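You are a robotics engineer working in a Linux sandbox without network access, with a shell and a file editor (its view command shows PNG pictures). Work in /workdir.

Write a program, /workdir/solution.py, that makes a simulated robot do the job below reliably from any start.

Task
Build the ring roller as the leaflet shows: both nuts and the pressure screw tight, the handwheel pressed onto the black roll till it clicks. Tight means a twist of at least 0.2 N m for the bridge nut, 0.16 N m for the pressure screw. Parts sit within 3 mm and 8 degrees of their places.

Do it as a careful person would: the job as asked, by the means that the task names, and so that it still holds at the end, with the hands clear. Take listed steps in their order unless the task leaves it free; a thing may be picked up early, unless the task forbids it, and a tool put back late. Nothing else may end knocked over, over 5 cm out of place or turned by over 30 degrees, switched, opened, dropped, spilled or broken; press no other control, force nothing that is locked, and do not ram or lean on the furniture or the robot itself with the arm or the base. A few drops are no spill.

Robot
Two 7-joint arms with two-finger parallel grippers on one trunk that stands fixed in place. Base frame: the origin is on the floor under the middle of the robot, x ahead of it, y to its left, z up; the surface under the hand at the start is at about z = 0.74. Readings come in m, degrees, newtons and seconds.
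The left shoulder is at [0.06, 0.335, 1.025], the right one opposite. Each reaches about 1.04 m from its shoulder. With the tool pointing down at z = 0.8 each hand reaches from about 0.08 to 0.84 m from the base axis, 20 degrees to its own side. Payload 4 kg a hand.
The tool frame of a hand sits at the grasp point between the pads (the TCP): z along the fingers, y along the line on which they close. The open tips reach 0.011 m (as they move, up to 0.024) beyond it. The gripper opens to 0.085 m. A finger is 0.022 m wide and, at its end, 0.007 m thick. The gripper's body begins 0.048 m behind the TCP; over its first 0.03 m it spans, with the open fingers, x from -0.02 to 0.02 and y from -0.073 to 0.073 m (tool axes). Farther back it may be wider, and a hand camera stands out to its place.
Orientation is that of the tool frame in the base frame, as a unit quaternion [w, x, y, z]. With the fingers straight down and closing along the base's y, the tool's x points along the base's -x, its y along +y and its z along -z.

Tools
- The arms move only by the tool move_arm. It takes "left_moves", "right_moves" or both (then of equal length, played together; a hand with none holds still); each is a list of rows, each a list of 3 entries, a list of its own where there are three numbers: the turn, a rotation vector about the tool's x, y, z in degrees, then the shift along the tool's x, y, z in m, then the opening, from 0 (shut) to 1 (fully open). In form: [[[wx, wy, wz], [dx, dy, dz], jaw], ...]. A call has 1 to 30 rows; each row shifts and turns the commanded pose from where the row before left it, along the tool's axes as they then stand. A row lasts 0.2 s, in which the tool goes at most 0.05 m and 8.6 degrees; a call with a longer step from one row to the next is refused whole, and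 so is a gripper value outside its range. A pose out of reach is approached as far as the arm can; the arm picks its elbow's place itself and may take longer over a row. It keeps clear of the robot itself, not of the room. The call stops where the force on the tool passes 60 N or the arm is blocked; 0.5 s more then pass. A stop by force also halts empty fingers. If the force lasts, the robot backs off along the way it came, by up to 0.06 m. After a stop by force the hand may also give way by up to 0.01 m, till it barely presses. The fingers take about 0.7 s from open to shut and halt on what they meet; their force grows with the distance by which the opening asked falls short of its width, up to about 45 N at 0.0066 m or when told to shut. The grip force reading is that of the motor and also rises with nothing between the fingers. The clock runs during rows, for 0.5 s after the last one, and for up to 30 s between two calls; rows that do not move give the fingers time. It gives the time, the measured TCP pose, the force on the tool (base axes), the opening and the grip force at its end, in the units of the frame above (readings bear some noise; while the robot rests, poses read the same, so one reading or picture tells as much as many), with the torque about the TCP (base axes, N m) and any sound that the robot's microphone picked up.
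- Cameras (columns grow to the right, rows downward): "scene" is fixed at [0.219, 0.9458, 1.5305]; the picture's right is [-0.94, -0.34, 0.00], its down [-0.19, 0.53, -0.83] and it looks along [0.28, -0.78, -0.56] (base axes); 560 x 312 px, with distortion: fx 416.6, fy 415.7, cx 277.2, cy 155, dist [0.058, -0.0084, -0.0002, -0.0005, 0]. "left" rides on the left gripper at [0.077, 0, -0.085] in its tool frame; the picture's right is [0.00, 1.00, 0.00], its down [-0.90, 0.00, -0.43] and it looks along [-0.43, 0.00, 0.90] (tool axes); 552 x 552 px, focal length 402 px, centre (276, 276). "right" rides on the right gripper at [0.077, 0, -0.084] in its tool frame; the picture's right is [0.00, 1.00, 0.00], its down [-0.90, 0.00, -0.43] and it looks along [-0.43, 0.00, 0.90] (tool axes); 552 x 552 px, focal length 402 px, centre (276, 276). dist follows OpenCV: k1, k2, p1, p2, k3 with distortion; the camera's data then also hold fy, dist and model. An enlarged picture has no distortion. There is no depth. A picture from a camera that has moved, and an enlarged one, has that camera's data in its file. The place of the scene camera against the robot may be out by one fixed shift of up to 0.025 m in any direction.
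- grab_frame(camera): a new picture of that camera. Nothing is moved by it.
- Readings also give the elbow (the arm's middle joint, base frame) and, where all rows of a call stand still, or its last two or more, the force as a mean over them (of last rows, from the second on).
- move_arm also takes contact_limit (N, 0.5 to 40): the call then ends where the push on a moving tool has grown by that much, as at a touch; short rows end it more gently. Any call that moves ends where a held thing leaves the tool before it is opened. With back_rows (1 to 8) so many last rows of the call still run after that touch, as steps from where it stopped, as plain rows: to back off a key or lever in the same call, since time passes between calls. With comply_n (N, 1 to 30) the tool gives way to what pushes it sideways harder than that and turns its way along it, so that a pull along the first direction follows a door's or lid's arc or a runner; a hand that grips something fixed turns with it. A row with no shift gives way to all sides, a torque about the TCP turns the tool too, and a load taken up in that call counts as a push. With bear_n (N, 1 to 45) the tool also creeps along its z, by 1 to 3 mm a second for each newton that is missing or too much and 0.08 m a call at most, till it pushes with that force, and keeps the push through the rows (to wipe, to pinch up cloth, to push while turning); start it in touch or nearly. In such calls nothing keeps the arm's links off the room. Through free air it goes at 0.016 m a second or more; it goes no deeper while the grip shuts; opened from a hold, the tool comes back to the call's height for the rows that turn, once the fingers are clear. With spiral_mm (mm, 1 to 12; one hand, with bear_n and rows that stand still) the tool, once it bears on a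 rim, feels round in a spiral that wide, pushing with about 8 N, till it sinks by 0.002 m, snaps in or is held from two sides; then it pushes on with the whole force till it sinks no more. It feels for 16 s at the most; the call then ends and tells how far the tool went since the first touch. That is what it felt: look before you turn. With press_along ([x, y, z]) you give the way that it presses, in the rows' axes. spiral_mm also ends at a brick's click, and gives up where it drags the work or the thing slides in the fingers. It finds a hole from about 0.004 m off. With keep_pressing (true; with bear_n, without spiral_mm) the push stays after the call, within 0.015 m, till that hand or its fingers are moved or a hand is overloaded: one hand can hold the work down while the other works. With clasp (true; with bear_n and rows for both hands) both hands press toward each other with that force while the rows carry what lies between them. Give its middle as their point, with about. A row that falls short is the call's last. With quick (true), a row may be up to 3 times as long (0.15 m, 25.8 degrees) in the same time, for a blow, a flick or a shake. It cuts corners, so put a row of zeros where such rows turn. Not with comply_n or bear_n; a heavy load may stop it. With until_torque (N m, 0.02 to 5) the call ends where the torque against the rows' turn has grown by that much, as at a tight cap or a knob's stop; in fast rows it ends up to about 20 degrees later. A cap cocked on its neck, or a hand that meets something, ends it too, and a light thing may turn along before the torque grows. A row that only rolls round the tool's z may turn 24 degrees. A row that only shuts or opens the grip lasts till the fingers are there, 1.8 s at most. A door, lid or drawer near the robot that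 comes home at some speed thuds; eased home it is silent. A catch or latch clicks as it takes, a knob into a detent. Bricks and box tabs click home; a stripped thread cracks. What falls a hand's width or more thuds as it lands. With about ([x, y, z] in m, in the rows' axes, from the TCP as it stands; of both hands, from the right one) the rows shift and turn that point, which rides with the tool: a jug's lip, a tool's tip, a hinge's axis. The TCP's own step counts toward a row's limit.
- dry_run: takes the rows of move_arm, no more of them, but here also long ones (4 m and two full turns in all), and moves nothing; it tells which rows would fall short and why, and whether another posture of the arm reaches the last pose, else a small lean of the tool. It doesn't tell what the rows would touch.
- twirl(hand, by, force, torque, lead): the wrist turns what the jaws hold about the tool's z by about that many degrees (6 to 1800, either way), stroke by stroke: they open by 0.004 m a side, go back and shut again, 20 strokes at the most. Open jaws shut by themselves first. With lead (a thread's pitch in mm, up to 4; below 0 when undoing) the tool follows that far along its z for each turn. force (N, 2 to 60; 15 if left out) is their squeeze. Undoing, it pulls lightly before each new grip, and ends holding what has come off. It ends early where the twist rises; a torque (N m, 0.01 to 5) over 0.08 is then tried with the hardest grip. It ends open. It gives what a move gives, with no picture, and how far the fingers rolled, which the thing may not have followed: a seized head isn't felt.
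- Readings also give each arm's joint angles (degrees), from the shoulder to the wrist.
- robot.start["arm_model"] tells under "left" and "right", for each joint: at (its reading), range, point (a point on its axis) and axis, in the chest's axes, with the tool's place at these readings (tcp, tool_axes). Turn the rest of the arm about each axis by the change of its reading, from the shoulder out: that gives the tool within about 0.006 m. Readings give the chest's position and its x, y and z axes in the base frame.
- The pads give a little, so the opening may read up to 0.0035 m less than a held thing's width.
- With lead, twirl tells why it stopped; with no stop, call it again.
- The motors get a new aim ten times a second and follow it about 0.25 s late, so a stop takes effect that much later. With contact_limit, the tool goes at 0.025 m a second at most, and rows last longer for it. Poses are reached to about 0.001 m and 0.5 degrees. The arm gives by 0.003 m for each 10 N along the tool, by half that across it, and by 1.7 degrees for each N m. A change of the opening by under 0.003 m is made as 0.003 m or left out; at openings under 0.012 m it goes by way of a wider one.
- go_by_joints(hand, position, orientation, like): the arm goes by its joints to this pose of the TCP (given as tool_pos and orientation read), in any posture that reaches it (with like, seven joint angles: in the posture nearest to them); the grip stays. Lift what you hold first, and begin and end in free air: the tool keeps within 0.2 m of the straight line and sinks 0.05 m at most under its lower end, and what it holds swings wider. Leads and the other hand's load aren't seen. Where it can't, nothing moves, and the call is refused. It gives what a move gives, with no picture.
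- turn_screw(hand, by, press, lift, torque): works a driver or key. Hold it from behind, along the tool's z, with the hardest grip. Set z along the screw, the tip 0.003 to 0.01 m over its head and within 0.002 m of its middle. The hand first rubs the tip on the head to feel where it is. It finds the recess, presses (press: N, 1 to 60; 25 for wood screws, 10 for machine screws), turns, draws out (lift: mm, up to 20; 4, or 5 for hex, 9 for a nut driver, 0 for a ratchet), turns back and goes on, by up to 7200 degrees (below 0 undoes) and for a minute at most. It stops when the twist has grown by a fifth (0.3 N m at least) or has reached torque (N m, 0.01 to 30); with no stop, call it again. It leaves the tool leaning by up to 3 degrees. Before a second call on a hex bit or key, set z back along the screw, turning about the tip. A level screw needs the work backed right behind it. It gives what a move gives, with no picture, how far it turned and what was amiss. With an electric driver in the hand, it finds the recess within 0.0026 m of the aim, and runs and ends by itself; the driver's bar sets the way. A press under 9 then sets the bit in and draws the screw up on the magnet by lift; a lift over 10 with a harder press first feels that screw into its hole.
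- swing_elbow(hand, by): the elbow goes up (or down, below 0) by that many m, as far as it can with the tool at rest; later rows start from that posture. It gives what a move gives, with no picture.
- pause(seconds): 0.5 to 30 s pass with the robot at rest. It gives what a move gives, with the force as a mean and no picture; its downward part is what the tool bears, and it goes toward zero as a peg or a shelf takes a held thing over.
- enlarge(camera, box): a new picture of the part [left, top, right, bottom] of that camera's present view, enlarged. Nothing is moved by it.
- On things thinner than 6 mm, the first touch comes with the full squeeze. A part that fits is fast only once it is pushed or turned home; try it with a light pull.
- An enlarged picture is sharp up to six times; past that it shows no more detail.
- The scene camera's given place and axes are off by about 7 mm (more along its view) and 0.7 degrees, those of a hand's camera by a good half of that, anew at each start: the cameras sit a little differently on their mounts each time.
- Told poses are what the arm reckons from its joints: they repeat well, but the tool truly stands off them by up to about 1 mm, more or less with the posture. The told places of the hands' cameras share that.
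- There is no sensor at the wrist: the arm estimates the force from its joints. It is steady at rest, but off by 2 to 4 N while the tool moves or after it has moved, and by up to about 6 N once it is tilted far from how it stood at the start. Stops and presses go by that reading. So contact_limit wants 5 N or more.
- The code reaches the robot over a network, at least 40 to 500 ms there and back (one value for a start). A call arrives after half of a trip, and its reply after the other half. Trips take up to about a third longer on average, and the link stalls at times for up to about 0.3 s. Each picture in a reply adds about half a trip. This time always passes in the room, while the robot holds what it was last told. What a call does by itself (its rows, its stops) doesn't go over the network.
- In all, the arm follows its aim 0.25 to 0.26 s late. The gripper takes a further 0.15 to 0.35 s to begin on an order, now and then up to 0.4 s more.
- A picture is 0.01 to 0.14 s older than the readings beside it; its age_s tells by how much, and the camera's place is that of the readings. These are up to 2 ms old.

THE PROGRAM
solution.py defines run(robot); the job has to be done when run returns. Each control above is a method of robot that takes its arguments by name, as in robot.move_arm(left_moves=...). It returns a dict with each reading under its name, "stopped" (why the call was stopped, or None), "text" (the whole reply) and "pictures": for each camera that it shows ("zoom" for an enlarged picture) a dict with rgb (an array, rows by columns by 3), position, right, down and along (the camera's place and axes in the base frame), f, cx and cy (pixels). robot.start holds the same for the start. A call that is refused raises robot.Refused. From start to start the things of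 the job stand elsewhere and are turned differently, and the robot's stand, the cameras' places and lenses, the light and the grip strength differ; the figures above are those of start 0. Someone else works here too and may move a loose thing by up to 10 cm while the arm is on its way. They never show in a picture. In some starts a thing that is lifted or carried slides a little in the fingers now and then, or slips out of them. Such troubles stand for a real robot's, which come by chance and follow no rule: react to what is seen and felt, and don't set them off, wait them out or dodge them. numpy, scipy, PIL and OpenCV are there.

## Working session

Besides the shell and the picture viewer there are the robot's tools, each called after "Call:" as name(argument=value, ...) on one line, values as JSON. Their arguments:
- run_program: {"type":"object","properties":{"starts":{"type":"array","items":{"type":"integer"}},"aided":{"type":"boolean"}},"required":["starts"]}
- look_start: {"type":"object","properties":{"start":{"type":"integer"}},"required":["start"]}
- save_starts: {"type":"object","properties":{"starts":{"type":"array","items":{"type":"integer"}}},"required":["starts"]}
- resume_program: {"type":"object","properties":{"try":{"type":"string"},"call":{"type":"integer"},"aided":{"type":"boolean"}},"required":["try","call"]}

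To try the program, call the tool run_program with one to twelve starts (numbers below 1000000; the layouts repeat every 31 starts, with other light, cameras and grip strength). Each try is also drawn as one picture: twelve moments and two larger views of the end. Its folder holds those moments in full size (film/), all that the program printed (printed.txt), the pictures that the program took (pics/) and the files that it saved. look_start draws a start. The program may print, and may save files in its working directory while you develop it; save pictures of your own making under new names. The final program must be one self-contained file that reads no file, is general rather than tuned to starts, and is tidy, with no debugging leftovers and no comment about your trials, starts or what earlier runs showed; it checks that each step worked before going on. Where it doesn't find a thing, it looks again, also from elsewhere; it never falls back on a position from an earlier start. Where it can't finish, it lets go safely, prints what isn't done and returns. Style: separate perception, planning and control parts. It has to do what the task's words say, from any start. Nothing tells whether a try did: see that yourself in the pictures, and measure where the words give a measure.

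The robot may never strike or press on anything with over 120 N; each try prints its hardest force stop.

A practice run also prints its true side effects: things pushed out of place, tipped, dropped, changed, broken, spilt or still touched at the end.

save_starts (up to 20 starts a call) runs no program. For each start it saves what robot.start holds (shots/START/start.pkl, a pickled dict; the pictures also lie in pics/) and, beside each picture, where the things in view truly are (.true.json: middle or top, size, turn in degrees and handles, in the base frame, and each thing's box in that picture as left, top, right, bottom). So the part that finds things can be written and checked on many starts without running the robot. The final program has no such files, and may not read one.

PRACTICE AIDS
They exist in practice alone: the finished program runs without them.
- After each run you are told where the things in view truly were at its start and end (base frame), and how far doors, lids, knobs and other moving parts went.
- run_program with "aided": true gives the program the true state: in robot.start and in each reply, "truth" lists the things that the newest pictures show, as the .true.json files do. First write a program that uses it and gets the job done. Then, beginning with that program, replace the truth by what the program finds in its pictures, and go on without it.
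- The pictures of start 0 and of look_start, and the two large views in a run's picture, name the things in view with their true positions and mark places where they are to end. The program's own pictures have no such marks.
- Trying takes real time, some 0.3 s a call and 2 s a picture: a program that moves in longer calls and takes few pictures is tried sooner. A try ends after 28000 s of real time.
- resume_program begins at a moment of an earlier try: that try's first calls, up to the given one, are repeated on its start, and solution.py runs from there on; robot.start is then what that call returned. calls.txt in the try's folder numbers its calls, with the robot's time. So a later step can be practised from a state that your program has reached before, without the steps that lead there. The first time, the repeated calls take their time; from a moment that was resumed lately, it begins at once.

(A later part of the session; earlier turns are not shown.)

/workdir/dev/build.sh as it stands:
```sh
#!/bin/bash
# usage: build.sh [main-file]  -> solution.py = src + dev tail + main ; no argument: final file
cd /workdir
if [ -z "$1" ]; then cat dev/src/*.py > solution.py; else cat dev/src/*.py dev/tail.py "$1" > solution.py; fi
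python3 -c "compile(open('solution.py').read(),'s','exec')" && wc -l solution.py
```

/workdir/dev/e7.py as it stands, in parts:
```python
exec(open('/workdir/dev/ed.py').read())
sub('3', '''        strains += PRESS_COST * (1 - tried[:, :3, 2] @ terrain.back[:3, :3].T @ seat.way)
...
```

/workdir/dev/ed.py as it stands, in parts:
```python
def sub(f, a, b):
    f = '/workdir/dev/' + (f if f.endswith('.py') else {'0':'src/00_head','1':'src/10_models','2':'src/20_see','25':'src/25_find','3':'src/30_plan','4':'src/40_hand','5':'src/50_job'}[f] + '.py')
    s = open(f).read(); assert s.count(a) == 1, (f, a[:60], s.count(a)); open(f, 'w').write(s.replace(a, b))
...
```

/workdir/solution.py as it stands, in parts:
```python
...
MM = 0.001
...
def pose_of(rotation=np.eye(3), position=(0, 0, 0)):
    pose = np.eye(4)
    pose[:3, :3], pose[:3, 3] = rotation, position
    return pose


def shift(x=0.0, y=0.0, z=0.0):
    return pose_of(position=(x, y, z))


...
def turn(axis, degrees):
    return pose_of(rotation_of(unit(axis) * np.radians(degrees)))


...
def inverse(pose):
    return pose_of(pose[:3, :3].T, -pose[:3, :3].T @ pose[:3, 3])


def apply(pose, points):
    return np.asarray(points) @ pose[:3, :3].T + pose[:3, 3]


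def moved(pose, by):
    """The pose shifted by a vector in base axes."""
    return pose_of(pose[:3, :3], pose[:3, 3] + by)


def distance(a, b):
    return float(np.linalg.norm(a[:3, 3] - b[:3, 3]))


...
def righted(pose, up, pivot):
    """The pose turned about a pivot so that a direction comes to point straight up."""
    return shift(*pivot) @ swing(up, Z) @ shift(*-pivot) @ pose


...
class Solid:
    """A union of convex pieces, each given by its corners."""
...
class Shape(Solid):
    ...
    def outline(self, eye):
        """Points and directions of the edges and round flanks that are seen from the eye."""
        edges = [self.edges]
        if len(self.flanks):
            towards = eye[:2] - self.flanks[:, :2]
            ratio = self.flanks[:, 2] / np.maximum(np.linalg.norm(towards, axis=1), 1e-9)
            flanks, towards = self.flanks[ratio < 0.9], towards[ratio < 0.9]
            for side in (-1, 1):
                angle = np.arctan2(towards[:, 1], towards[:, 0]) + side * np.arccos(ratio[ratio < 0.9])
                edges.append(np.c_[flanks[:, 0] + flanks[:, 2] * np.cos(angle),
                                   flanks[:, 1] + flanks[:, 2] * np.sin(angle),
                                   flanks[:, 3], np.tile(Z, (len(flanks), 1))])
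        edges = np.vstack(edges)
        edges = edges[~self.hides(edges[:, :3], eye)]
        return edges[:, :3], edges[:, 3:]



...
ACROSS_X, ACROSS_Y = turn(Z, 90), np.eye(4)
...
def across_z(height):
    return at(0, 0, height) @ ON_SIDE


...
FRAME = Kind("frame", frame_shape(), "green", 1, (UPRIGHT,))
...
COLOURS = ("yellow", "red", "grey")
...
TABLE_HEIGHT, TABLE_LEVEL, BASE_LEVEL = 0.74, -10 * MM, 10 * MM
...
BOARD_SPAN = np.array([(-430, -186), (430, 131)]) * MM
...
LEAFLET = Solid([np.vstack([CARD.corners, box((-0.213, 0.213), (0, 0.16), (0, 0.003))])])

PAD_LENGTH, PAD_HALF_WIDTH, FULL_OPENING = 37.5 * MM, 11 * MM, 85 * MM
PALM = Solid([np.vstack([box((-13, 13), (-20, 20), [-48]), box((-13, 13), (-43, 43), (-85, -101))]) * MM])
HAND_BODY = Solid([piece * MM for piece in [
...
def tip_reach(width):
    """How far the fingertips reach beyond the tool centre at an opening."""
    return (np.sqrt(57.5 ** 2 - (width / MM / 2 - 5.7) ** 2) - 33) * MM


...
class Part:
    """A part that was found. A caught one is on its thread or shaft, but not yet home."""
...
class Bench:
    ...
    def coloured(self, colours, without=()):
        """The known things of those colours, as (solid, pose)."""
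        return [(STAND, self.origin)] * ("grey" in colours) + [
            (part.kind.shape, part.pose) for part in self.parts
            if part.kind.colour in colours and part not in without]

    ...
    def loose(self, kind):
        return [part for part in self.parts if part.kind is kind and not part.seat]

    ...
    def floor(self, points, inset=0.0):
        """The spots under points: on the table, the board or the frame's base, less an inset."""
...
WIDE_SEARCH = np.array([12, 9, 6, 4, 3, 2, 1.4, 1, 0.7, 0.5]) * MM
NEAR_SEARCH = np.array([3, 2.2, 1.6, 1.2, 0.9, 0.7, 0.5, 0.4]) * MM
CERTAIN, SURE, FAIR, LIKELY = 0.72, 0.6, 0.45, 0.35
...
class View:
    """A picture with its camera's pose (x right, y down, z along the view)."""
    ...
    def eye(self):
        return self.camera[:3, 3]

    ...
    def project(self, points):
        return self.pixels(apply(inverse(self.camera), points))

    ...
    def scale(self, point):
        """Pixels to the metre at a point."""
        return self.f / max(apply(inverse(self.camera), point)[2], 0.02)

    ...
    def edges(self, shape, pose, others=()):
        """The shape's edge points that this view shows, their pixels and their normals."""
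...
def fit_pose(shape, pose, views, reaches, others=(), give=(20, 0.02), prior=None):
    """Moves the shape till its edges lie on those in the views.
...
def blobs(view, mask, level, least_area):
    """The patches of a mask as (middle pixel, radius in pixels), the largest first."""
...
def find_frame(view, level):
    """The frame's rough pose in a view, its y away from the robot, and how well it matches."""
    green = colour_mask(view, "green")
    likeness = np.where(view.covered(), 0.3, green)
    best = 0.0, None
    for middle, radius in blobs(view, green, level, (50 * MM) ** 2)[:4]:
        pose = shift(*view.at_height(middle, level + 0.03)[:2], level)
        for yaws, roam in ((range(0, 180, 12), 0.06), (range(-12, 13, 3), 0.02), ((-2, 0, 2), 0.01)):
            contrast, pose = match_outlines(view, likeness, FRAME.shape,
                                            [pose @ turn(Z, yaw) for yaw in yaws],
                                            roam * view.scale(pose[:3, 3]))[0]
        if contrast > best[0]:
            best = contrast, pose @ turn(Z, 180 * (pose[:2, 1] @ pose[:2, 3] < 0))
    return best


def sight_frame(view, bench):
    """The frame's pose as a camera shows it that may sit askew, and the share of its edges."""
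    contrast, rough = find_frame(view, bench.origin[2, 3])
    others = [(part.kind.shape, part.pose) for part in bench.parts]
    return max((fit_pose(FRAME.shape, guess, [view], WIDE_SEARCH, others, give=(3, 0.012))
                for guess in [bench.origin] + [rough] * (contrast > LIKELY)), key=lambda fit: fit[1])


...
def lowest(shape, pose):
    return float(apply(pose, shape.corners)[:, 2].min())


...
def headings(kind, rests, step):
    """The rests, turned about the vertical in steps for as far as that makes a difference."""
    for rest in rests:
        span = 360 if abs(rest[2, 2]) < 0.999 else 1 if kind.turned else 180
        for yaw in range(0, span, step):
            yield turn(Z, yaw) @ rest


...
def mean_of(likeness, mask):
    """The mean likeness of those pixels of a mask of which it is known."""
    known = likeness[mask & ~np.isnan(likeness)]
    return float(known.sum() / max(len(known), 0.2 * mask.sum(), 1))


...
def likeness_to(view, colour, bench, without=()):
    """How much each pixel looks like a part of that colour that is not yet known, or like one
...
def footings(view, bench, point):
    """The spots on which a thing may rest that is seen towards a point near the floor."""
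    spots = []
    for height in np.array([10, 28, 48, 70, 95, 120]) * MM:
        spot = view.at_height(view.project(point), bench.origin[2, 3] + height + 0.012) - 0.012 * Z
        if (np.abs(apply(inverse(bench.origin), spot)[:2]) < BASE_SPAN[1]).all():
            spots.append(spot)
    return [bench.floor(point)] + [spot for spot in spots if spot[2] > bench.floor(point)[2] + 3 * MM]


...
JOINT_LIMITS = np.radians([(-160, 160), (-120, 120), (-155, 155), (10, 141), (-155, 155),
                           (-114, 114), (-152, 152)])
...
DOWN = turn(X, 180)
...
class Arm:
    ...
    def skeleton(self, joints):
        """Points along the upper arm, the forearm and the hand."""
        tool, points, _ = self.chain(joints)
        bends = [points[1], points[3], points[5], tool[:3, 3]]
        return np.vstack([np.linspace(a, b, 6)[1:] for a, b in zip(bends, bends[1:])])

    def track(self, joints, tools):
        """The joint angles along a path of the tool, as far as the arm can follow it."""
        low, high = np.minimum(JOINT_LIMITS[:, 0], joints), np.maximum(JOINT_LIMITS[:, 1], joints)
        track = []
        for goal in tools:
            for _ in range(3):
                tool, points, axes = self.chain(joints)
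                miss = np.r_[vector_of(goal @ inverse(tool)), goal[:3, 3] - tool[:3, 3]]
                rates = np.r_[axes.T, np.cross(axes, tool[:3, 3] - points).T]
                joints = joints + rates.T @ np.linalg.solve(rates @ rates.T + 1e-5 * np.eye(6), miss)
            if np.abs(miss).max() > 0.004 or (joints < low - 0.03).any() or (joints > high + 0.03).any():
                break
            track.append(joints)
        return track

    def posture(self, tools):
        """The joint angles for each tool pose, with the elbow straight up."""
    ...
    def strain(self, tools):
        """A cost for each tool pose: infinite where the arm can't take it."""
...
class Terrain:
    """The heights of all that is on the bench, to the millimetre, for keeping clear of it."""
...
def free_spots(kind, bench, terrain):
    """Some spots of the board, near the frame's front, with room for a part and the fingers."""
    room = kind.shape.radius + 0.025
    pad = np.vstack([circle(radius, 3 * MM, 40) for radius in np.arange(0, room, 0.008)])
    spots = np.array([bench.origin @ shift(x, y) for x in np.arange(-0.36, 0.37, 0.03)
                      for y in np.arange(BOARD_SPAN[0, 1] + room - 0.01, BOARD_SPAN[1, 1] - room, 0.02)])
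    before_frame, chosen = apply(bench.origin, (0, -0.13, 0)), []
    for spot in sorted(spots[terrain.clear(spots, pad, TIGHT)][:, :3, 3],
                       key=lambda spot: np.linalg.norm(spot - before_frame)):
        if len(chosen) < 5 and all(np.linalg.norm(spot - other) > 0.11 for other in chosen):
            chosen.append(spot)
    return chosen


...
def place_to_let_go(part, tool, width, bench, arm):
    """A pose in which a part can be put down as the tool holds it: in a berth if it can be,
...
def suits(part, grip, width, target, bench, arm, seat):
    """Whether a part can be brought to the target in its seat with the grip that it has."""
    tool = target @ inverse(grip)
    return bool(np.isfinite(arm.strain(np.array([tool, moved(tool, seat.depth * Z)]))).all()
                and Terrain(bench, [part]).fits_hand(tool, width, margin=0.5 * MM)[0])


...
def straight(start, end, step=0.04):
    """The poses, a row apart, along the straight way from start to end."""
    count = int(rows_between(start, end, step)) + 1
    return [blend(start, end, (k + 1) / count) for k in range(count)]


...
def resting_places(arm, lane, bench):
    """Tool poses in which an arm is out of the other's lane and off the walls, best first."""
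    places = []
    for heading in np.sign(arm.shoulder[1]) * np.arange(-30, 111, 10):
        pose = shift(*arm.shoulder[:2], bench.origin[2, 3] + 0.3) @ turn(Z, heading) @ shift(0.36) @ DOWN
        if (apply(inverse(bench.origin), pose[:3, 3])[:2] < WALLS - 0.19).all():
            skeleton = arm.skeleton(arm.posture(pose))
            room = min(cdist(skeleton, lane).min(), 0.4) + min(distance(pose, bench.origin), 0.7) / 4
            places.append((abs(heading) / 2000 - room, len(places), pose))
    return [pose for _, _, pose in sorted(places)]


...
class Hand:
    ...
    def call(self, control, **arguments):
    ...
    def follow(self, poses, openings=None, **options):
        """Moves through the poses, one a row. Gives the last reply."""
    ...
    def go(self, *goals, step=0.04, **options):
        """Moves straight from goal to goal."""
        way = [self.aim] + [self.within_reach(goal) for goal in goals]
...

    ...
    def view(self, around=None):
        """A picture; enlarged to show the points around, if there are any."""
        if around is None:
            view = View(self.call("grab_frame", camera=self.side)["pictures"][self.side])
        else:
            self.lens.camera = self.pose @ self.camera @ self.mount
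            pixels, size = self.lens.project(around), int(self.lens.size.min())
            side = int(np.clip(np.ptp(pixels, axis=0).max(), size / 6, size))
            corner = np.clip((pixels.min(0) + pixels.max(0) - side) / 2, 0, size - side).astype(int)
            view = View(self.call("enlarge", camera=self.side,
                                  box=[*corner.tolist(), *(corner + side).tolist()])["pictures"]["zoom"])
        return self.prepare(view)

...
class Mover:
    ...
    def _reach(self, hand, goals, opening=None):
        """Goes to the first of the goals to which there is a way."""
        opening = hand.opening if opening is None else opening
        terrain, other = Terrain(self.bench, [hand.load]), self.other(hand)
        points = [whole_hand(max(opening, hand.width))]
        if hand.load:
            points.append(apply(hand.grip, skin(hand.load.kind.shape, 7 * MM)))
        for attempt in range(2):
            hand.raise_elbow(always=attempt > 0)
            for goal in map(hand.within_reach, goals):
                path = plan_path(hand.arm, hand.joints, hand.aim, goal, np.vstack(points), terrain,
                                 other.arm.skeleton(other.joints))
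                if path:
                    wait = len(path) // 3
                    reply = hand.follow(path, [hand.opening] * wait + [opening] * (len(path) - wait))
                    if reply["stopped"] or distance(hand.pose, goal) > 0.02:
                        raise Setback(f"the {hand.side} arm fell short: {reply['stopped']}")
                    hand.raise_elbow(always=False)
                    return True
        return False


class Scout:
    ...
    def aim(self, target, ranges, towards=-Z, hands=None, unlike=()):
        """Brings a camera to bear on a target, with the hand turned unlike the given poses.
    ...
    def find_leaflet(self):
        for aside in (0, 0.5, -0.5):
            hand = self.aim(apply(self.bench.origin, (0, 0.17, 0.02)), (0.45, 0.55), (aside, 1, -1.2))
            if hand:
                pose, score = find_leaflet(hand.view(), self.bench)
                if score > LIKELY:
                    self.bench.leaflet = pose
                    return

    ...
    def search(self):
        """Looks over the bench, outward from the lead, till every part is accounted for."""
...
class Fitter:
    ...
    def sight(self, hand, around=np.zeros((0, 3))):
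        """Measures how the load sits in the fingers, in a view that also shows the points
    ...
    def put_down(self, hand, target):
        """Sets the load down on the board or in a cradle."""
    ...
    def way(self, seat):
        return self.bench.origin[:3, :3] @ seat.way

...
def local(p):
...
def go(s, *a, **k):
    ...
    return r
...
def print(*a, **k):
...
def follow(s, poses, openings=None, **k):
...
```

```bash
cd /workdir && cat dev/src/50_job.py
```

```text
SEATED, TWIST_RESERVE = 2.2 * MM, 1.75
PRESS_STROKE = 38 * MM  # the arm gives by most of this
PRESSES = ((16, 1.4 * MM), (24, 1.4 * MM), (32, 1.4 * MM), (40, 1.4 * MM), (40, 4 * MM))  # N, row


class Fitter:
    """Picks parts up and puts them in their places."""

    def __init__(self, scout):
        self.scout, self.mover, self.bench = scout, scout.mover, scout.bench
        self.hands, self.unfound = scout.get_ready(), 0
        if not self.hands:
            raise Setback("neither camera gets a good look at the frame")

    def take(self, hand, part, leg):
        """Looks at the part from close by, and grips it if it still lies as planned."""
        planned, terrain = part.pose, Terrain(self.bench, [part])
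        opening, above = terrain.opening_for(leg.tool, leg.width), leg.tool @ shift(z=-LOOK_BACK)
        self.mover.travel(hand, above, max(opening, 0.05))
        merit, pose = locate(hand.view(surroundings(part, 0.012)), self.bench, part)
        if merit < LIKELY:
            hand.arm.dislikes.append(leg.tool)
            if part.caught:
                self.gauge(hand, part, leg.goal.seat, leg.goal.seat.depth)
            else:
                self.scout.lose(part, planned[:3, 3])
            raise Setback(f"the {part.kind.name} is not seen where it was")
        part.pose = pose
        tool = pose @ inverse(planned) @ leg.tool
        if distance(tool, leg.tool) > 6 * MM or angle_apart(tool, leg.tool) > 7:
            raise Setback(f"the {part.kind.name} lies differently")
        tool = moved(tool, Z * next((rise for rise in np.arange(0, 2.1, 0.5) * MM
                                     if terrain.fits_hand(moved(tool, rise * Z), leg.width)[0]), 0))
        hand.opening = opening
        hand.go(tool @ shift(z=0.01 - LOOK_BACK), tool, step=0.01, contact_limit=9)
        if distance(hand.pose, hand.within_reach(tool)) < 3 * MM:
            hand.set_opening(0.0)
            if -4 * MM < hand.width - leg.width < 3 * MM:
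                grip, aimed = inverse(hand.pose) @ part.pose, inverse(tool) @ part.pose
                hand.load, hand.grip_width = part, hand.width
                hand.grip = moved(aimed, (grip - aimed)[:3, 3] * (1, 0, 1))
                return
            hand.set_opening(opening)
        hand.go(above)
        hand.arm.dislikes.append(tool)
        self.scout.look_at(pose[:3, 3])
        raise Setback(f"the fingers did not shut on the {part.kind.name} as planned")

    def sight(self, hand, around=np.zeros((0, 3))):
        """Measures how the load sits in the fingers, in a view that also shows the points
        around. Gives the view, or None if the load can't be made out."""
        part = hand.load
        part.pose = hand.pose @ hand.grip
        view = hand.view(np.vstack([around, surroundings(part, 0.008)]))
        score, pose = locate_in_hand(view, part, hand.pose)
        if score < LIKELY:
            return None
        part.pose, hand.grip = pose, inverse(hand.pose) @ pose
        return view

    def put_down(self, hand, target):
        """Sets the load down on the board or in a cradle."""
        self.mover.travel(hand, moved(target, 0.035 * Z) @ inverse(hand.grip))
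        self.sight(hand)
        part, tool = hand.load, target @ inverse(hand.grip)
        hand.go(moved(tool, 0.025 * Z))
        hand.go(moved(tool, -1.5 * MM * Z), step=0.004, contact_limit=5)
        self.let_go(hand, 0.03)
        part.pose = target

    def let_go(self, hand, rise):
        part, hand.load = hand.load, None
        part.pose = hand.pose @ hand.grip
        hand.opening = Terrain(self.bench, [part]).opening_for(hand.pose, hand.grip_width + MM)
        hand.go(hand.aim, moved(hand.aim, rise * Z), step=0.02)

    def line_up(self, hand, seat, place):
        """Brings the load just before its seat, going by pictures that show both.
        Gives the load's pose for when it is home."""
        part, host, way = hand.load, self.bench.host(seat), self.way(seat)
        mouth = (host @ place)[:3, 3] - way * seat.depth
        for _ in range(3):
            grip, view = hand.grip, self.sight(hand, mouth + box((-0.035, 0.035), (-0.035, 0.035), [0]))
            if view is None:
                raise Setback(f"the {part.kind.name} can't be made out in the fingers")
            target = locate_host(view, self.bench, seat) @ place
            slid = distance(grip, hand.grip) > 3 * MM or angle_apart(grip, hand.grip) > 4
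            if slid and not suits(part, hand.grip, hand.grip_width, host @ place, self.bench, hand.arm, seat):
                raise Setback(f"the {part.kind.name} has slid too far in the fingers")
            hand.go(moved(target, -way * (seat.depth + (10 if slid else 5) * MM)) @ inverse(hand.grip))
            if not slid:
                break
        return target

    def insert(self, hand, seat, target):
        """Brings the load into its seat, or onto its thread or shaft."""
        place, way = inverse(self.bench.host(seat)) @ target, self.way(seat)
        enough = seat.depth - 3.5 * MM if seat.fastens else 2.5 * MM
        self.mover.travel(hand, moved(target, -way * (seat.depth + 0.014)) @ inverse(hand.grip))
        for attempt in range(4):
            tool = self.line_up(hand, seat, place) @ inverse(hand.grip)
            hand.go(moved(tool, way * MM), step=0.002, contact_limit=7)
            if attempt and (tool - hand.pose)[:3, 3] @ way > enough:
                hand.follow([hand.aim] * 2, bear_n=10, spiral_mm=3,
                            press_along=(way @ hand.aim[:3, :3]).tolist())
            short = (tool - hand.pose)[:3, 3] @ way
            if short < enough:
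                hand.load.caught = seat.fastens
                return
            hand.go(moved(hand.aim, -way * (seat.depth + 0.012 - short)), step=0.015)
        hand.arm.dislikes.append(tool)
        raise Setback(f"the {hand.load.kind.name} does not go in")

    def press_home(self, hand, seat):
        """Presses the load onto its shaft, harder each time, till it clicks."""
        for force, step in PRESSES:
            start = hand.aim
            push = straight(start, moved(start, PRESS_STROKE * self.way(seat)), step)
            hand.follow(push + [start] * 2, contact_limit=force)
            if hand.clicked:
                return
        hand.arm.dislikes.append(hand.aim)
        raise Setback(f"the {hand.load.kind.name} does not click")

    def carry(self, part, leg):
        hand, seat = self.hands[leg.arm], leg.goal.seat
        target = leg.end @ inverse(leg.tool) @ part.pose
        self.take(hand, part, leg)
        hand.clicked = False
        if not part.caught:
            hand.go(moved(hand.aim, 0.025 * Z), step=0.015)
            if seat is None:
                self.put_down(hand, target)
                return
            self.insert(hand, seat, target)
        if seat.pressed:
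            self.press_home(hand, seat)
        self.let_go(hand, seat.depth + 0.02)
        if not seat.twist:
            self.confirm(hand, part, seat)

    def push_free(self, part):
        """Pushes a part out of a spot where the fingers can't get round it, if they can do that."""
        push = best_push(part, self.bench, [hand.arm for hand in self.hands])
        if push:
            hand, start, stroke = self.hands[push[0]], *push[1:]
            self.mover.travel(hand, moved(start, 0.03 * Z), opening=0.0)
            hand.go(start, moved(start, stroke), step=0.004, contact_limit=8)
            hand.go(moved(hand.aim, 0.03 * Z - 3 * MM * unit(stroke)), step=0.01)

    def screw_home(self, part, seat):
        """Runs a part that stands on its thread down, and tightens it."""
        hand = min(self.hands, key=lambda hand: twirling_cost(part, hand.arm))
        opening = part.kind.grips[0][1] * MM + 2 * FINGER_GAPS[0]
        self.mover.travel(hand, twirling_pose(part, hand.arm, 0.035), opening)
        for _ in range(4):
            if not self.gauge(hand, part, seat, seat.depth) < seat.depth:
                raise Setback(f"the {part.kind.name} is not on its thread")
            self.mover.travel(hand, twirling_pose(part, hand.arm, 0.03), opening)
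            if hand.go(twirling_pose(part, hand.arm), step=0.005, contact_limit=9)["stopped"]:
                hand.go(moved(hand.aim, 0.02 * Z))
                raise Setback(f"the fingers don't get round the {part.kind.name}")
            tight = hand.twirl(1260, TWIST_RESERVE * seat.twist)
            hand.go(moved(hand.aim, 0.035 * Z))
            if tight:
                self.confirm(hand, part, seat)
                return
        raise Setback(f"the {part.kind.name} does not come tight")

    def way(self, seat):
        return self.bench.origin[:3, :3] @ seat.way

    def gauge(self, hand, part, seat, hoped):
        """Measures how far short of its seat a part stands, from further sides too unless it
        plainly is less than hoped. A part that is not there is given up as lost."""
        host, looks = self.bench.host(seat), [(0.0, np.inf, None)]
        part.pose = nearest_alike(part.kind, host @ seat.place, part.pose)
        for towards in (None, (0.3, 1, -1.3), (1, 0.3, -1.3), (-1, 0.3, -1.3)):
            if towards:
                self.scout.aim(part.middle, (0.2, 0.27), towards, [hand])
            view = hand.view(surroundings(part, 0.025))
            home = locate_host(view, self.bench, seat) @ inverse(host) @ part.pose
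            merit, short = locate_seated(view, self.bench, part, seat, home)
            plain = merit > FAIR and short < hoped
            looks.append((merit + 0.15 * plain, short, home))
            if plain:
                break
        merit, short, home = max(looks, key=lambda look: look[0])
        if merit < LIKELY:
            self.scout.lose(part, part.pose[:3, 3])
            return np.inf
        part.pose = moved(home, -short * self.way(seat))
        return short

    def confirm(self, hand, part, seat):
        if self.gauge(hand, part, seat, SEATED) > SEATED:
            raise Setback(f"the {part.kind.name} does not sit right")
        part.pose = nearest_alike(part.kind, self.bench.host(seat) @ seat.place, part.pose)
        part.seat, part.caught = seat, False

    def free_hands(self):
        """Lets go of whatever is still held, where that does no harm."""
        for hand in self.hands:
            if hand.load and hand.load.caught:
                self.let_go(hand, 0.04)
            elif hand.load:
                hand.load.pose = hand.pose @ hand.grip
                self.put_down(hand, place_to_let_go(hand.load, hand.pose, hand.grip_width, self.bench, hand.arm))

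    def look_for(self, kind):
        """Searches the bench if no part of the kind is known, or if any part has gone missing."""
        if len(self.bench.missing()) > self.unfound or not self.bench.loose(kind):
            self.scout.search()
        self.unfound = len(self.bench.missing())

    def choose(self, seat):
        """The part that is easiest to get into the seat, and its first carry."""
        bench, arms = self.bench, [hand.arm for hand in self.hands]
        parts = [bench.caught(seat)] if bench.caught(seat) else (
            bench.strays(seat.kind) or bench.loose(seat.kind))
        legs = [(part, first_leg(part, seat, bench, arms)) for part in parts]
        legs = [(part, leg) for part, leg in legs if leg]
        if not legs:
            for part in parts:
                if not part.caught:
                    self.push_free(part)
                    self.scout.lose(part, part.pose[:3, 3])
            raise DeadEnd(f"no {seat.kind.name} is in sight and in reach")
        return min(legs, key=lambda option: option[1].cost)

    def fill(self, seat):
        """Gets a part into the seat, by as many carries as it takes. Gives whether it did."""
        patience = 20
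        for hand in self.hands:
            hand.arm.dislikes.clear()
        while patience > 0:
            patience -= 1
            try:
                self.free_hands()
                self.look_for(seat.kind)
                if seat.twist and self.bench.caught(seat):
                    self.screw_home(self.bench.caught(seat), seat)
                else:
                    self.carry(*self.choose(seat))
                if any(part.seat is seat for part in self.bench.parts):
                    return True
            except Setback as setback:
                print(f"{seat.name}: {setback}")
                if isinstance(setback, Slip):
                    self.scout.lose(setback.part, setback.point)
                patience -= 4 * isinstance(setback, DeadEnd)
        return False

    def finish(self):
        """Leaves the hands empty and clear of the bench."""
        for hand in self.mover.hands * 3:
            try:
                self.free_hands()
                if distance(hand.pose, self.bench.origin) < 0.35 or lowest(PALM, hand.pose) < TABLE_HEIGHT + 0.3:
                    self.mover.park(hand)
            except Setback as setback:
                print(f"clearing the hands: {setback}")


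def run(robot):
    readings = dict(robot.start)
    hands = [Hand(robot, side, readings) for side in ("left", "right")]
    undone = list(LEAFLET_STEPS)
    try:
        fitter = Fitter(Scout(Mover(hands, find_bench(robot, hands))))
    except Setback as setback:
        print(f"Nothing is done: {setback}.")
        return
    while undone and fitter.fill(undone[0]):
        undone.pop(0)
    fitter.finish()
    print(f"Not done: {', '.join(seat.name for seat in undone)}." if undone else "The ring roller is built.")
```

```bash
cd /workdir && cp -r dev/src dev/src_020 && dev/build.sh && python3 - <<'E'
import ast,re
s=open('solution.py').read()
t=ast.parse(s)
names=set()
for n in ast.walk(t):
    if isinstance(n,(ast.FunctionDef,ast.ClassDef)): names.add(n.name)
for n in t.body:
    if isinstance(n,ast.Assign):
        for x in ast.walk(n.targets[0]):
            if isinstance(x,ast.Name): names.add(x.id)
    if isinstance(n,(ast.Import,ast.ImportFrom)):
        for a in n.names: names.add(a.asname or a.name)
for n in sorted(names):
    if len(re.findall(r'\b'+n+r'\b',s))<2: print('unused',n)
# unused args / locals
for f in ast.walk(t):
    if isinstance(f,ast.FunctionDef):
        loads={x.id for x in ast.walk(f) if isinstance(x,ast.Name) and isinstance(x.ctx,ast.Load)}
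        stores={x.id for x in ast.walk(f) if isinstance(x,ast.Name) and isinstance(x.ctx,ast.Store)}|{a.arg for a in f.args.args}
        u=[x for x in stores-loads if x not in('_','self')]
        if u: print(f.name,u)
attrs=set(re.findall(r'self\.(\w+)',s))
for a in attrs:
    if len(re.findall(r'\.'+a+r'\b',s))<2 and not re.search(r'def '+a+r'\b',s): print('attr',a)
import collections
print(collections.Counter(len(l)//5*5 for l in s.splitlines() if len(l)>=100))
E
python3 -m pyflakes solution.py 2>&1 | head; python3 -m pycodestyle --max-line-length=110 solution.py 2>&1 | head; awk 'length>108 {print FNR": "length": "$0}' solution.py
```

```text
2293 solution.py
unused PAD_LENGTH
find_frame ['radius']
Counter({100: 42, 105: 13, 110: 5})
python3.13: No module named pyflakes
python3.13: No module named pycodestyle
1487: 109:                       for ahead, sideways, roll in box(range(-36, 37, 12), (-18, 0, 18), range(0, 360, 90))])
1770: 109:         return self.follow([pose for ends in zip(way, way[1:]) for pose in straight(*ends, step)], **options)
1905: 111:             if not self.aim(apply(bench.origin, (0, 0, 0.04)), (0.3, 0.37, 0.45), (0, 0.4, -1), [hand], poses):
1953: 111:             for colour, point in sorted(riddles, key=lambda riddle: np.linalg.norm(riddle[1] - self.lead))[:6]:
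2104: 110:             if slid and not suits(part, hand.grip, hand.grip_width, host @ place, self.bench, hand.arm, seat):
2224: 113:                 self.put_down(hand, place_to_let_go(hand.load, hand.pose, hand.grip_width, self.bench, hand.arm))
2275: 113:                 if distance(hand.pose, self.bench.origin) < 0.35 or lowest(PALM, hand.pose) < TABLE_HEIGHT + 0.3:
2293: 109:     print(f"Not done: {', '.join(seat.name for seat in undone)}." if undone else "The ring roller is built.")
```

```bash
cd /workdir && dev/rep.sh 20 2>&1 | tail -12 | cut -c1-200; ls -d */ ; ls tries 2>/dev/null | tail -3; cat dev/rng.sh; cat dev/rep.sh
```

```text
[312 940s] pressure screw: the pressure screw slipped out of the fingers
== 020_start87 23 legs; [373 1320s] END real 3258
[80 176s] back left block: the fingers did not shut on the bearing block as planned
[142 328s] DROP idler roll [ 44. -1. 146.]
[144 331s] right idler: the idler roll slipped out of the fingers
[207 492s] DROP yoke [ 2. 45. 147.]
[209 495s] yoke: the yoke slipped out of the fingers
[214 504s] yoke: the yoke lies differently
[243 584s] DROP bridge plate [-331. -130. 73.]
[245 588s] bridge plate: the bridge plate slipped out of the fingers
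[355 1281s] DROP handwheel [332. -87. 77.]
[357 1284s] handwheel: the handwheel slipped out of the fingers
dev/
pics/
runs/
shots/
start0/
#!/bin/bash
# log lines of calls a..b: rng.sh run start a b [width]
awk -F'[][ ]' -v a=$3 -v b=$4 '$2>=a && $2<=b' /workdir/runs/$(printf %03d $1)_start$2/log.txt | grep -v "   off " | sed -E -e "s/ q \[[^]]*\]//" -e "s/ T \[[^]]*\]//" -e "s/\{'stopped in.*//" -e "s/; the commanded.*//" -e 's/ +/ /g' | cut -c1-${5:-200}
#!/bin/bash
# one-screen report of a run: rep.sh run
for d in $(ls -d /workdir/runs/$(printf %03d $1)_start* | sort -V); do
echo "== $(basename $d) $(grep -c LEG $d/log.txt) legs; $(grep END $d/log.txt)"
grep -E "PRINT|CRASH|Error|STRIPTEST|crack|thud|blocked|passed" $d/log.txt | sed -E -e "s/ p \[.* q \[[^]]*\]//" -e "s/; the commanded.*//" -e 's/ +/ /g' -e 's/PRINT //' | grep -v "roller is built" | cut -c1-150
done
```

```bash
cd /workdir && for f in dev/src/*.py; do awk -v f=$(basename $f | cut -c1-2) 'length>100 {print f":"FNR": "$0}' $f; done; cat dev/ed.py
```

```text
00:215:                 angle = np.arctan2(towards[:, 1], towards[:, 0]) + side * np.arccos(ratio[ratio < 0.9])
10:99:              grips=((ACROSS_Y, 19, [((-15, 15), (0, 10)), ((-15, -7), (10, 20)), ((7, 15), (10, 20))]),
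10:122:              grips=((ACROSS_Y, 34, [((0, 0), (45, 57))]), (across_z(51), 12, [((-6, 6), (15, 16))])),
10:188: PALM = Solid([np.vstack([box((-13, 13), (-20, 20), [-48]), box((-13, 13), (-43, 43), (-85, -101))]) * MM])
25:79:         for yaws, roam in ((range(0, 180, 12), 0.06), (range(-12, 13, 3), 0.02), ((-2, 0, 2), 0.01)):
25:93:                 for guess in [bench.origin] + [rough] * (contrast > LIKELY)), key=lambda fit: fit[1])
25:111:             found.append(np.sum((view.pixels(local) - pixels) * normals, 1) / view.scale(pose[:3, 3]) / MM)
25:134:             pixels = view.project(apply(bench.origin, apply(turn(Z, yaw), points) + shifts[:, None]))
25:249:     return [bench.floor(point)] + [spot for spot in spots if spot[2] > bench.floor(point)[2] + 3 * MM]
25:276:                 for contrast, kind, pose in guesses[:20] if contrast > max(0.25, guesses[0][0] - 0.2)]
25:305:         known = bench.coloured(COLOURS if colour == "grey" else [colour]) + [(LEAFLET, bench.leaflet)]
25:307:         for middle, radius in blobs(view, mask, level, (20 * MM if colour == "grey" else 11 * MM) ** 2):
25:354:     fits = [fit_pose(shape, slide, [view], NEAR_SEARCH[1:], give=(2, 1.2 * MM)) for slide in slides[:6]]
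25:380:     pose, score = max((fit_pose(shape, guess, [view], NEAR_SEARCH[-4:], others, give=(0.7, 0.4 * MM))
25:388:     coloured = mean_of(likeness_to(view, part.kind.colour, bench, [Part(part.kind, pose), part]), mask)
30:60:                 joints = joints + rates.T @ np.linalg.solve(rates @ rates.T + 1e-5 * np.eye(6), miss)
30:61:             if np.abs(miss).max() > 0.004 or (joints < low - 0.03).any() or (joints > high + 0.03).any():
30:86:         _, _, _, elbow, roll, bend, twist = np.moveaxis(np.abs(np.degrees(self.posture(tools))), -1, 0)
30:128:             count = int(4 * np.linalg.norm(triangle - np.roll(triangle, 1, 0), axis=1).max() / spacing) + 1
30:149:         low, high = (np.clip(np.round((end - Terrain.CORNER) / MM), 0, Terrain.CELLS - 1).astype(int)
30:155:             room = np.subtract.outer(margin - offset + normal @ pose[:3, 3] - normal[0] * x, normal[1] * y)
30:250:         spots = apply(place, MM * np.vstack([box(np.arange(x0, x1 + 0.1), [0], np.arange(z0, z1 + 0.1))
30:258:             for aside, past in MM * np.array(list(itertools.product((0, -6, 6), (0, 1.5, 3, 4.5, 6.5, 9)))):
30:259:                 inward = np.minimum(past - local[:, 2], PAD_HALF_WIDTH - np.abs(local[:, 0] - aside))
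30:342:                       for y in np.arange(BOARD_SPAN[0, 1] + room - 0.01, BOARD_SPAN[1, 1] - room, 0.02)])
30:362:               for spot in free_spots(kind, bench, terrain) for rotation in headings(kind, rests, 45)]
30:413:     hands = np.array([turn(Y, ahead) @ turn(X, sideways) @ turn(Z, roll) @ DOWN @ shift(z=-tip_reach(0))
30:414:                       for ahead, sideways, roll in box(range(-36, 37, 12), (-18, 0, 18), range(0, 360, 90))])
30:498:     places = np.interp(np.linspace(0, marks[-1], int(marks[-1] / rows) + 2), marks, range(len(poses)))
30:594:         pose = shift(*arm.shoulder[:2], bench.origin[2, 3] + 0.3) @ turn(Z, heading) @ shift(0.36) @ DOWN
30:597:             room = min(cdist(skeleton, lane).min(), 0.4) + min(distance(pose, bench.origin), 0.7) / 4
40:98:         return self.follow([pose for ends in zip(way, way[1:]) for pose in straight(*ends, step)], **options)
40:107:         if drift > (0.02 if always else 0.09) and (always or np.isfinite(self.arm.strain(self.pose))):
40:133:                                   box=[*corner.tolist(), *(corner + side).tolist()])["pictures"]["zoom"])
40:180:                     reply = hand.follow(path, [hand.opening] * wait + [opening] * (len(path) - wait))
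40:221:         nearest_first = sorted(self.hands, key=lambda hand: np.linalg.norm(hand.arm.shoulder - self.lead))
40:233:             if not self.aim(apply(bench.origin, (0, 0, 0.04)), (0.3, 0.37, 0.45), (0, 0.4, -1), [hand], poses):
40:243:                     guess = pose_of(righted(seen, seen[:3, 2], 0 * Z)[:3, :3], (*seen[:2, 3], level))
40:251:             hand = self.aim(apply(self.bench.origin, (0, 0.17, 0.02)), (0.45, 0.55), (aside, 1, -1.2))
40:281:             for colour, point in sorted(riddles, key=lambda riddle: np.linalg.norm(riddle[1] - self.lead))[:6]:
40:315:                 bench.parts.remove(min(bench.loose(kind), key=lambda part: distance(part.pose, pose)))
50:85:             grip, view = hand.grip, self.sight(hand, mouth + box((-0.035, 0.035), (-0.035, 0.035), [0]))
50:90:             if slid and not suits(part, hand.grip, hand.grip_width, host @ place, self.bench, hand.arm, seat):
50:92:             hand.go(moved(target, -way * (seat.depth + (10 if slid else 5) * MM)) @ inverse(hand.grip))
50:210:                 self.put_down(hand, place_to_let_go(hand.load, hand.pose, hand.grip_width, self.bench, hand.arm))
50:261:                 if distance(hand.pose, self.bench.origin) < 0.35 or lowest(PALM, hand.pose) < TABLE_HEIGHT + 0.3:
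50:279:     print(f"Not done: {', '.join(seat.name for seat in undone)}." if undone else "The ring roller is built.")
def sub(f, a, b):
    f = '/workdir/dev/' + (f if f.endswith('.py') else {'0':'src/00_head','1':'src/10_models','2':'src/20_see','25':'src/25_find','3':'src/30_plan','4':'src/40_hand','5':'src/50_job'}[f] + '.py')
    s = open(f).read(); assert s.count(a) == 1, (f, a[:60], s.count(a)); open(f, 'w').write(s.replace(a, b))
def span(f, a, b, new):
    "replaces from the start of a up to (not including) b; b None = end"
    f = '/workdir/dev/' + (f if f.endswith('.py') else {'0':'src/00_head','1':'src/10_models','2':'src/20_see','25':'src/25_find','3':'src/30_plan','4':'src/40_hand','5':'src/50_job'}[f] + '.py')
    s = open(f).read(); assert s.count(a) == 1, (f, a[:60], s.count(a)); i = s.index(a); j = len(s) if b is None else s.index(b, i + 1)
    open(f, 'w').write(s[:i] + new + s[j:])
```

```bash
cd /workdir && cp solution.py dev/before_wrap.py && python3 - <<'E'
exec(open('/workdir/dev/ed.py').read())
sub('0','''            flanks, towards = self.flanks[ratio < 0.9], towards[ratio < 0.9]
            for side in (-1, 1):
                angle = np.arctan2(towards[:, 1], towards[:, 0]) + side * np.arccos(ratio[ratio < 0.9])
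''','''            flanks, towards, ratio = (each[ratio < 0.9] for each in (self.flanks, towards, ratio))
            for side in (-1, 1):
                angle = np.arctan2(towards[:, 1], towards[:, 0]) + side * np.arccos(ratio)
''')
sub('1','''grips=((ACROSS_Y, 19, [((-15, 15), (0, 10)), ((-15, -7), (10, 20)), ((7, 15), (10, 20))]),''',
'''grips=((ACROSS_Y, 19, [((-15, 15), (0, 10)), ((-15, -7), (10, 20)),
                                    ((7, 15), (10, 20))]),''')
sub('1','''grips=((ACROSS_Y, 34, [((0, 0), (45, 57))]), (across_z(51), 12, [((-6, 6), (15, 16))])),''',
'''grips=((ACROSS_Y, 34, [((0, 0), (45, 57))]),
                    (across_z(51), 12, [((-6, 6), (15, 16))])),''')
sub('1','''PAD_LENGTH, PAD_HALF_WIDTH, FULL_OPENING = 37.5 * MM, 11 * MM, 85 * MM
PALM = Solid([np.vstack([box((-13, 13), (-20, 20), [-48]), box((-13, 13), (-43, 43), (-85, -101))]) * MM])''',
'''PAD_HALF_WIDTH, FULL_OPENING = 11 * MM, 85 * MM
PALM = Solid([np.vstack([box((-13, 13), (-20, 20), [-48]),
                         box((-13, 13), (-43, 43), (-85, -101))]) * MM])''')
sub('25','''    for middle, radius in blobs(view, green, level, (50 * MM) ** 2)[:4]:''','''    for middle, _ in blobs(view, green, level, (50 * MM) ** 2)[:4]:''')
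sub('25','''        for yaws, roam in ((range(0, 180, 12), 0.06), (range(-12, 13, 3), 0.02), ((-2, 0, 2), 0.01)):''',
'''        for yaws, roam in ((range(0, 180, 12), 0.06), (range(-12, 13, 3), 0.02),
                           ((-2, 0, 2), 0.01)):''')
sub('25','''    return max((fit_pose(FRAME.shape, guess, [view], WIDE_SEARCH, others, give=(3, 0.012))
                for guess in [bench.origin] + [rough] * (contrast > LIKELY)), key=lambda fit: fit[1])''',
'''    guesses = [bench.origin] + [rough] * (contrast > LIKELY)
    return max((fit_pose(FRAME.shape, guess, [view], WIDE_SEARCH, others, give=(3, 0.012))
                for guess in guesses), key=lambda fit: fit[1])''')
sub('25','''            found.append(np.sum((view.pixels(local) - pixels) * normals, 1) / view.scale(pose[:3, 3]) / MM)''',
'''            offsets = np.sum((view.pixels(local) - pixels) * normals, 1)
            found.append(offsets / view.scale(pose[:3, 3]) / MM)''')
sub('25','''            pixels = view.project(apply(bench.origin, apply(turn(Z, yaw), points) + shifts[:, None]))''',
'''            placed = apply(turn(Z, yaw), points) + shifts[:, None]
            pixels = view.project(apply(bench.origin, placed))''')
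sub('25','''    spots = []
    for height in np.array([10, 28, 48, 70, 95, 120]) * MM:''','''    floor, spots = bench.floor(point), []
    for height in np.array([10, 28, 48, 70, 95, 120]) * MM:''')
sub('25','''    return [bench.floor(point)] + [spot for spot in spots if spot[2] > bench.floor(point)[2] + 3 * MM]''',
'''    return [floor] + [spot for spot in spots if spot[2] > floor[2] + 3 * MM]''')
sub('25','''                for contrast, kind, pose in guesses[:20] if contrast > max(0.25, guesses[0][0] - 0.2)]''',
'''                for contrast, kind, pose in guesses[:20]
                if contrast > max(0.25, guesses[0][0] - 0.2)]''')
sub('25','''        known = bench.coloured(COLOURS if colour == "grey" else [colour]) + [(LEAFLET, bench.leaflet)]
''','''        known = bench.coloured(COLOURS if colour == "grey" else [colour])
        known.append((LEAFLET, bench.leaflet))
''')
sub('25','''        for middle, radius in blobs(view, mask, level, (20 * MM if colour == "grey" else 11 * MM) ** 2):''',
'''        least_size = 20 * MM if colour == "grey" else 11 * MM
        for middle, radius in blobs(view, mask, level, least_size ** 2):''')
sub('25','''    fits = [fit_pose(shape, slide, [view], NEAR_SEARCH[1:], give=(2, 1.2 * MM)) for slide in slides[:6]]''',
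'''    fits = [fit_pose(shape, slide, [view], NEAR_SEARCH[1:], give=(2, 1.2 * MM))
            for slide in slides[:6]]''')
sub('25','''    pose, score = max((fit_pose(shape, guess, [view], NEAR_SEARCH[-4:], others, give=(0.7, 0.4 * MM))
                       for guess in guesses),
                      key=lambda fit: fit[1] - 0.05 * (distance(fit[0], seated) > 2 * MM))''',
'''    fits = [fit_pose(shape, guess, [view], NEAR_SEARCH[-4:], others, give=(0.7, 0.4 * MM))
            for guess in guesses]
    pose, score = max(fits, key=lambda fit: fit[1] - 0.05 * (distance(fit[0], seated) > 2 * MM))''')
sub('25','''    coloured = mean_of(likeness_to(view, part.kind.colour, bench, [Part(part.kind, pose), part]), mask)
    return score * min(coloured / 0.55, 1), float((seated - pose)[:3, 3] @ way)''',
'''    likeness = likeness_to(view, part.kind.colour, bench, [Part(part.kind, pose), part])
    return score * min(mean_of(likeness, mask) / 0.55, 1), float((seated - pose)[:3, 3] @ way)''')
sub('3','''        low, high = np.minimum(JOINT_LIMITS[:, 0], joints), np.maximum(JOINT_LIMITS[:, 1], joints)
        track = []''','''        low = np.minimum(JOINT_LIMITS[:, 0], joints) - 0.03
        high = np.maximum(JOINT_LIMITS[:, 1], joints) + 0.03
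        track, damping = [], 1e-5 * np.eye(6)''')
sub('3','''rates @ rates.T + 1e-5 * np.eye(6), miss)''','''rates @ rates.T + damping, miss)''')
sub('3','''(joints < low - 0.03).any() or (joints > high + 0.03).any():''','''(joints < low).any() or (joints > high).any():''')
sub('3','''        _, _, _, elbow, roll, bend, twist = np.moveaxis(np.abs(np.degrees(self.posture(tools))), -1, 0)''',
'''        elbow, roll, bend, twist = np.moveaxis(np.abs(np.degrees(self.posture(tools))), -1, 0)[3:]''')
sub('3','''            count = int(4 * np.linalg.norm(triangle - np.roll(triangle, 1, 0), axis=1).max() / spacing) + 1''',
'''            longest = np.linalg.norm(triangle - np.roll(triangle, 1, 0), axis=1).max()
            count = int(4 * longest / spacing) + 1''')
sub('3','''        low, high = (np.clip(np.round((end - Terrain.CORNER) / MM), 0, Terrain.CELLS - 1).astype(int)
                     for end in (corners.min(0)[:2] - margin, corners.max(0)[:2] + margin))''',
'''        ends = np.array([corners.min(0)[:2] - margin, corners.max(0)[:2] + margin]) - Terrain.CORNER
        low, high = np.clip(np.round(ends / MM), 0, Terrain.CELLS - 1).astype(int)''')
sub('3','''            room = np.subtract.outer(margin - offset + normal @ pose[:3, 3] - normal[0] * x, normal[1] * y)''',
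'''            room = np.subtract.outer(margin - offset + normal @ pose[:3, 3] - normal[0] * x,
                                     normal[1] * y)''')
sub('3','''        spots = apply(place, MM * np.vstack([box(np.arange(x0, x1 + 0.1), [0], np.arange(z0, z1 + 0.1))
                                             for (x0, x1), (z0, z1) in patches]))''',
'''        spots = apply(place, MM * np.vstack([
            box(np.arange(x0, x1 + 0.1), [0], np.arange(z0, z1 + 0.1))
            for (x0, x1), (z0, z1) in patches]))''')
sub('3','''            for aside, past in MM * np.array(list(itertools.product((0, -6, 6), (0, 1.5, 3, 4.5, 6.5, 9)))):''',
'''            for aside, _, past in MM * box((0, -6, 6), [0], (0, 1.5, 3, 4.5, 6.5, 9)):''')
sub('3','''                inward = np.minimum(past - local[:, 2], PAD_HALF_WIDTH - np.abs(local[:, 0] - aside))''',
'''                inward = np.minimum(past - local[:, 2], PAD_HALF_WIDTH - abs(local[:, 0] - aside))''')
sub('3','''    spots = np.array([bench.origin @ shift(x, y) for x in np.arange(-0.36, 0.37, 0.03)
                      for y in np.arange(BOARD_SPAN[0, 1] + room - 0.01, BOARD_SPAN[1, 1] - room, 0.02)])''',
'''    front, back = BOARD_SPAN[:, 1]
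    spots = np.array([bench.origin @ shift(x, y) for x in np.arange(-0.36, 0.37, 0.03)
                      for y in np.arange(front + room - 0.01, back - room, 0.02)])''')
sub('3','''              for spot in free_spots(kind, bench, terrain) for rotation in headings(kind, rests, 45)]''',
'''              for spot in free_spots(kind, bench, terrain)
              for rotation in headings(kind, rests, 45)]''')
sub('3','''    hands = np.array([turn(Y, ahead) @ turn(X, sideways) @ turn(Z, roll) @ DOWN @ shift(z=-tip_reach(0))
                      for ahead, sideways, roll in box(range(-36, 37, 12), (-18, 0, 18), range(0, 360, 90))])''',
'''    angles = box(range(-36, 37, 12), (-18, 0, 18), range(0, 360, 90))
    hands = np.array([turn(Y, ahead) @ turn(X, sideways) @ turn(Z, roll) @ DOWN
                      for ahead, sideways, roll in angles]) @ shift(z=-tip_reach(0))''')
sub('3','''    places = np.interp(np.linspace(0, marks[-1], int(marks[-1] / rows) + 2), marks, range(len(poses)))''',
'''    even = np.linspace(0, marks[-1], int(marks[-1] / rows) + 2)
    places = np.interp(even, marks, range(len(poses)))''')
sub('3','''    places = []
    for heading in np.sign(arm.shoulder[1]) * np.arange(-30, 111, 10):
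        pose = shift(*arm.shoulder[:2], bench.origin[2, 3] + 0.3) @ turn(Z, heading) @ shift(0.36) @ DOWN''',
'''    places, hub = [], shift(*arm.shoulder[:2], bench.origin[2, 3] + 0.3)
    for heading in np.sign(arm.shoulder[1]) * np.arange(-30, 111, 10):
        pose = hub @ turn(Z, heading) @ shift(0.36) @ DOWN''')
sub('3','''            skeleton = arm.skeleton(arm.posture(pose))
            room = min(cdist(skeleton, lane).min(), 0.4) + min(distance(pose, bench.origin), 0.7) / 4''',
'''            off_lane = cdist(arm.skeleton(arm.posture(pose)), lane).min()
            room = min(off_lane, 0.4) + min(distance(pose, bench.origin), 0.7) / 4''')
sub('4','''        return self.follow([pose for ends in zip(way, way[1:]) for pose in straight(*ends, step)], **options)''',
'''        poses = [pose for ends in zip(way, way[1:]) for pose in straight(*ends, step)]
        return self.follow(poses, **options)''')
sub('4','''        if drift > (0.02 if always else 0.09) and (always or np.isfinite(self.arm.strain(self.pose))):''',
'''        if always and drift > 0.02 or drift > 0.09 and np.isfinite(self.arm.strain(self.pose)):''')
sub('4','''            view = View(self.call("enlarge", camera=self.side,
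                                  box=[*corner.tolist(), *(corner + side).tolist()])["pictures"]["zoom"])''',
'''            window = [*corner.tolist(), *(corner + side).tolist()]
            view = View(self.call("enlarge", camera=self.side, box=window)["pictures"]["zoom"])''')
sub('4','''                    wait = len(path) // 3
                    reply = hand.follow(path, [hand.opening] * wait + [opening] * (len(path) - wait))''',
'''                    openings = [hand.opening] * (len(path) // 3) + [opening] * len(path)
                    reply = hand.follow(path, openings[:len(path)])''')
sub('4','''        nearest_first = sorted(self.hands, key=lambda hand: np.linalg.norm(hand.arm.shoulder - self.lead))''',
'''        nearest_first = sorted(self.hands,
                               key=lambda hand: np.linalg.norm(hand.arm.shoulder - self.lead))''')
sub('4','''            if not self.aim(apply(bench.origin, (0, 0, 0.04)), (0.3, 0.37, 0.45), (0, 0.4, -1), [hand], poses):''',
'''            middle = apply(bench.origin, (0, 0, 0.04))
            if not self.aim(middle, (0.3, 0.37, 0.45), (0, 0.4, -1), [hand], poses):''')
sub('4','''                    guess = pose_of(righted(seen, seen[:3, 2], 0 * Z)[:3, :3], (*seen[:2, 3], level))
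''','''                    guess = righted(seen, seen[:3, 2], seen[:3, 3])
                    guess[2, 3] = level
''')
sub('4','''        for aside in (0, 0.5, -0.5):
            hand = self.aim(apply(self.bench.origin, (0, 0.17, 0.02)), (0.45, 0.55), (aside, 1, -1.2))''',
'''        behind = apply(self.bench.origin, (0, 0.17, 0.02))
        for aside in (0, 0.5, -0.5):
            hand = self.aim(behind, (0.45, 0.55), (aside, 1, -1.2))''')
sub('4','''            for colour, point in sorted(riddles, key=lambda riddle: np.linalg.norm(riddle[1] - self.lead))[:6]:''',
'''            riddles.sort(key=lambda riddle: np.linalg.norm(riddle[1] - self.lead))
            for colour, point in riddles[:6]:''')
sub('4','''                bench.parts.remove(min(bench.loose(kind), key=lambda part: distance(part.pose, pose)))''',
'''                nearest = min(bench.loose(kind), key=lambda part: distance(part.pose, pose))
                bench.parts.remove(nearest)''')
sub('5','''        mouth = (host @ place)[:3, 3] - way * seat.depth
        for _ in range(3):
            grip, view = hand.grip, self.sight(hand, mouth + box((-0.035, 0.035), (-0.035, 0.035), [0]))''',
'''        mouth = (host @ place)[:3, 3] - way * seat.depth + MM * box((-35, 35), (-35, 35), [0])
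        for _ in range(3):
            grip, view = hand.grip, self.sight(hand, mouth)''')
sub('5','''            if slid and not suits(part, hand.grip, hand.grip_width, host @ place, self.bench, hand.arm, seat):''',
'''            if slid and not suits(part, hand.grip, hand.grip_width, host @ place, self.bench,
                                  hand.arm, seat):''')
sub('5','''            hand.go(moved(target, -way * (seat.depth + (10 if slid else 5) * MM)) @ inverse(hand.grip))''',
'''            short = seat.depth + (10 if slid else 5) * MM
            hand.go(moved(target, -way * short) @ inverse(hand.grip))''')
sub('5','''                self.put_down(hand, place_to_let_go(hand.load, hand.pose, hand.grip_width, self.bench, hand.arm))''',
'''                place = place_to_let_go(hand.load, hand.pose, hand.grip_width, self.bench, hand.arm)
                self.put_down(hand, place)''')
sub('5','''                if distance(hand.pose, self.bench.origin) < 0.35 or lowest(PALM, hand.pose) < TABLE_HEIGHT + 0.3:''',
'''                low = lowest(PALM, hand.pose) < TABLE_HEIGHT + 0.3
                if low or distance(hand.pose, self.bench.origin) < 0.35:''')
sub('5','''    print(f"Not done: {', '.join(seat.name for seat in undone)}." if undone else "The ring roller is built.")''',
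'''    if undone:
        print(f"Not done: {', '.join(seat.name for seat in undone)}.")
    else:
        print("The ring roller is built.")''')
sub('0','''        return edges[:, :3], edges[:, 3:]

''','''        return edges[:, :3], edges[:, 3:]
''')
E
dev/build.sh; awk 'length>100 {print FNR": "length": "$0}' solution.py; grep -n -A3 '^$' solution.py | awk -F'[:-]' '$2==""&&NF==2{c++; if(c>2) print "3 blanks at",$1; next}{c=0}' | head; cat dev/fk.sh
```

```text
2325 solution.py
3 blanks at 688
#!/bin/bash
# dry run of the layouts given, on two cores
cd /workdir; a=(); b=(); i=0; for s in "$@"; do if ((i++ % 2)); then a+=($s); else b+=($s); fi; done
python3 dev/fake.py ${a[@]} > dev/f0.txt 2>&1 & python3 dev/fake.py ${b[@]} > dev/f1.txt 2>&1; wait; cat dev/f0.txt dev/f1.txt | sort -n
```

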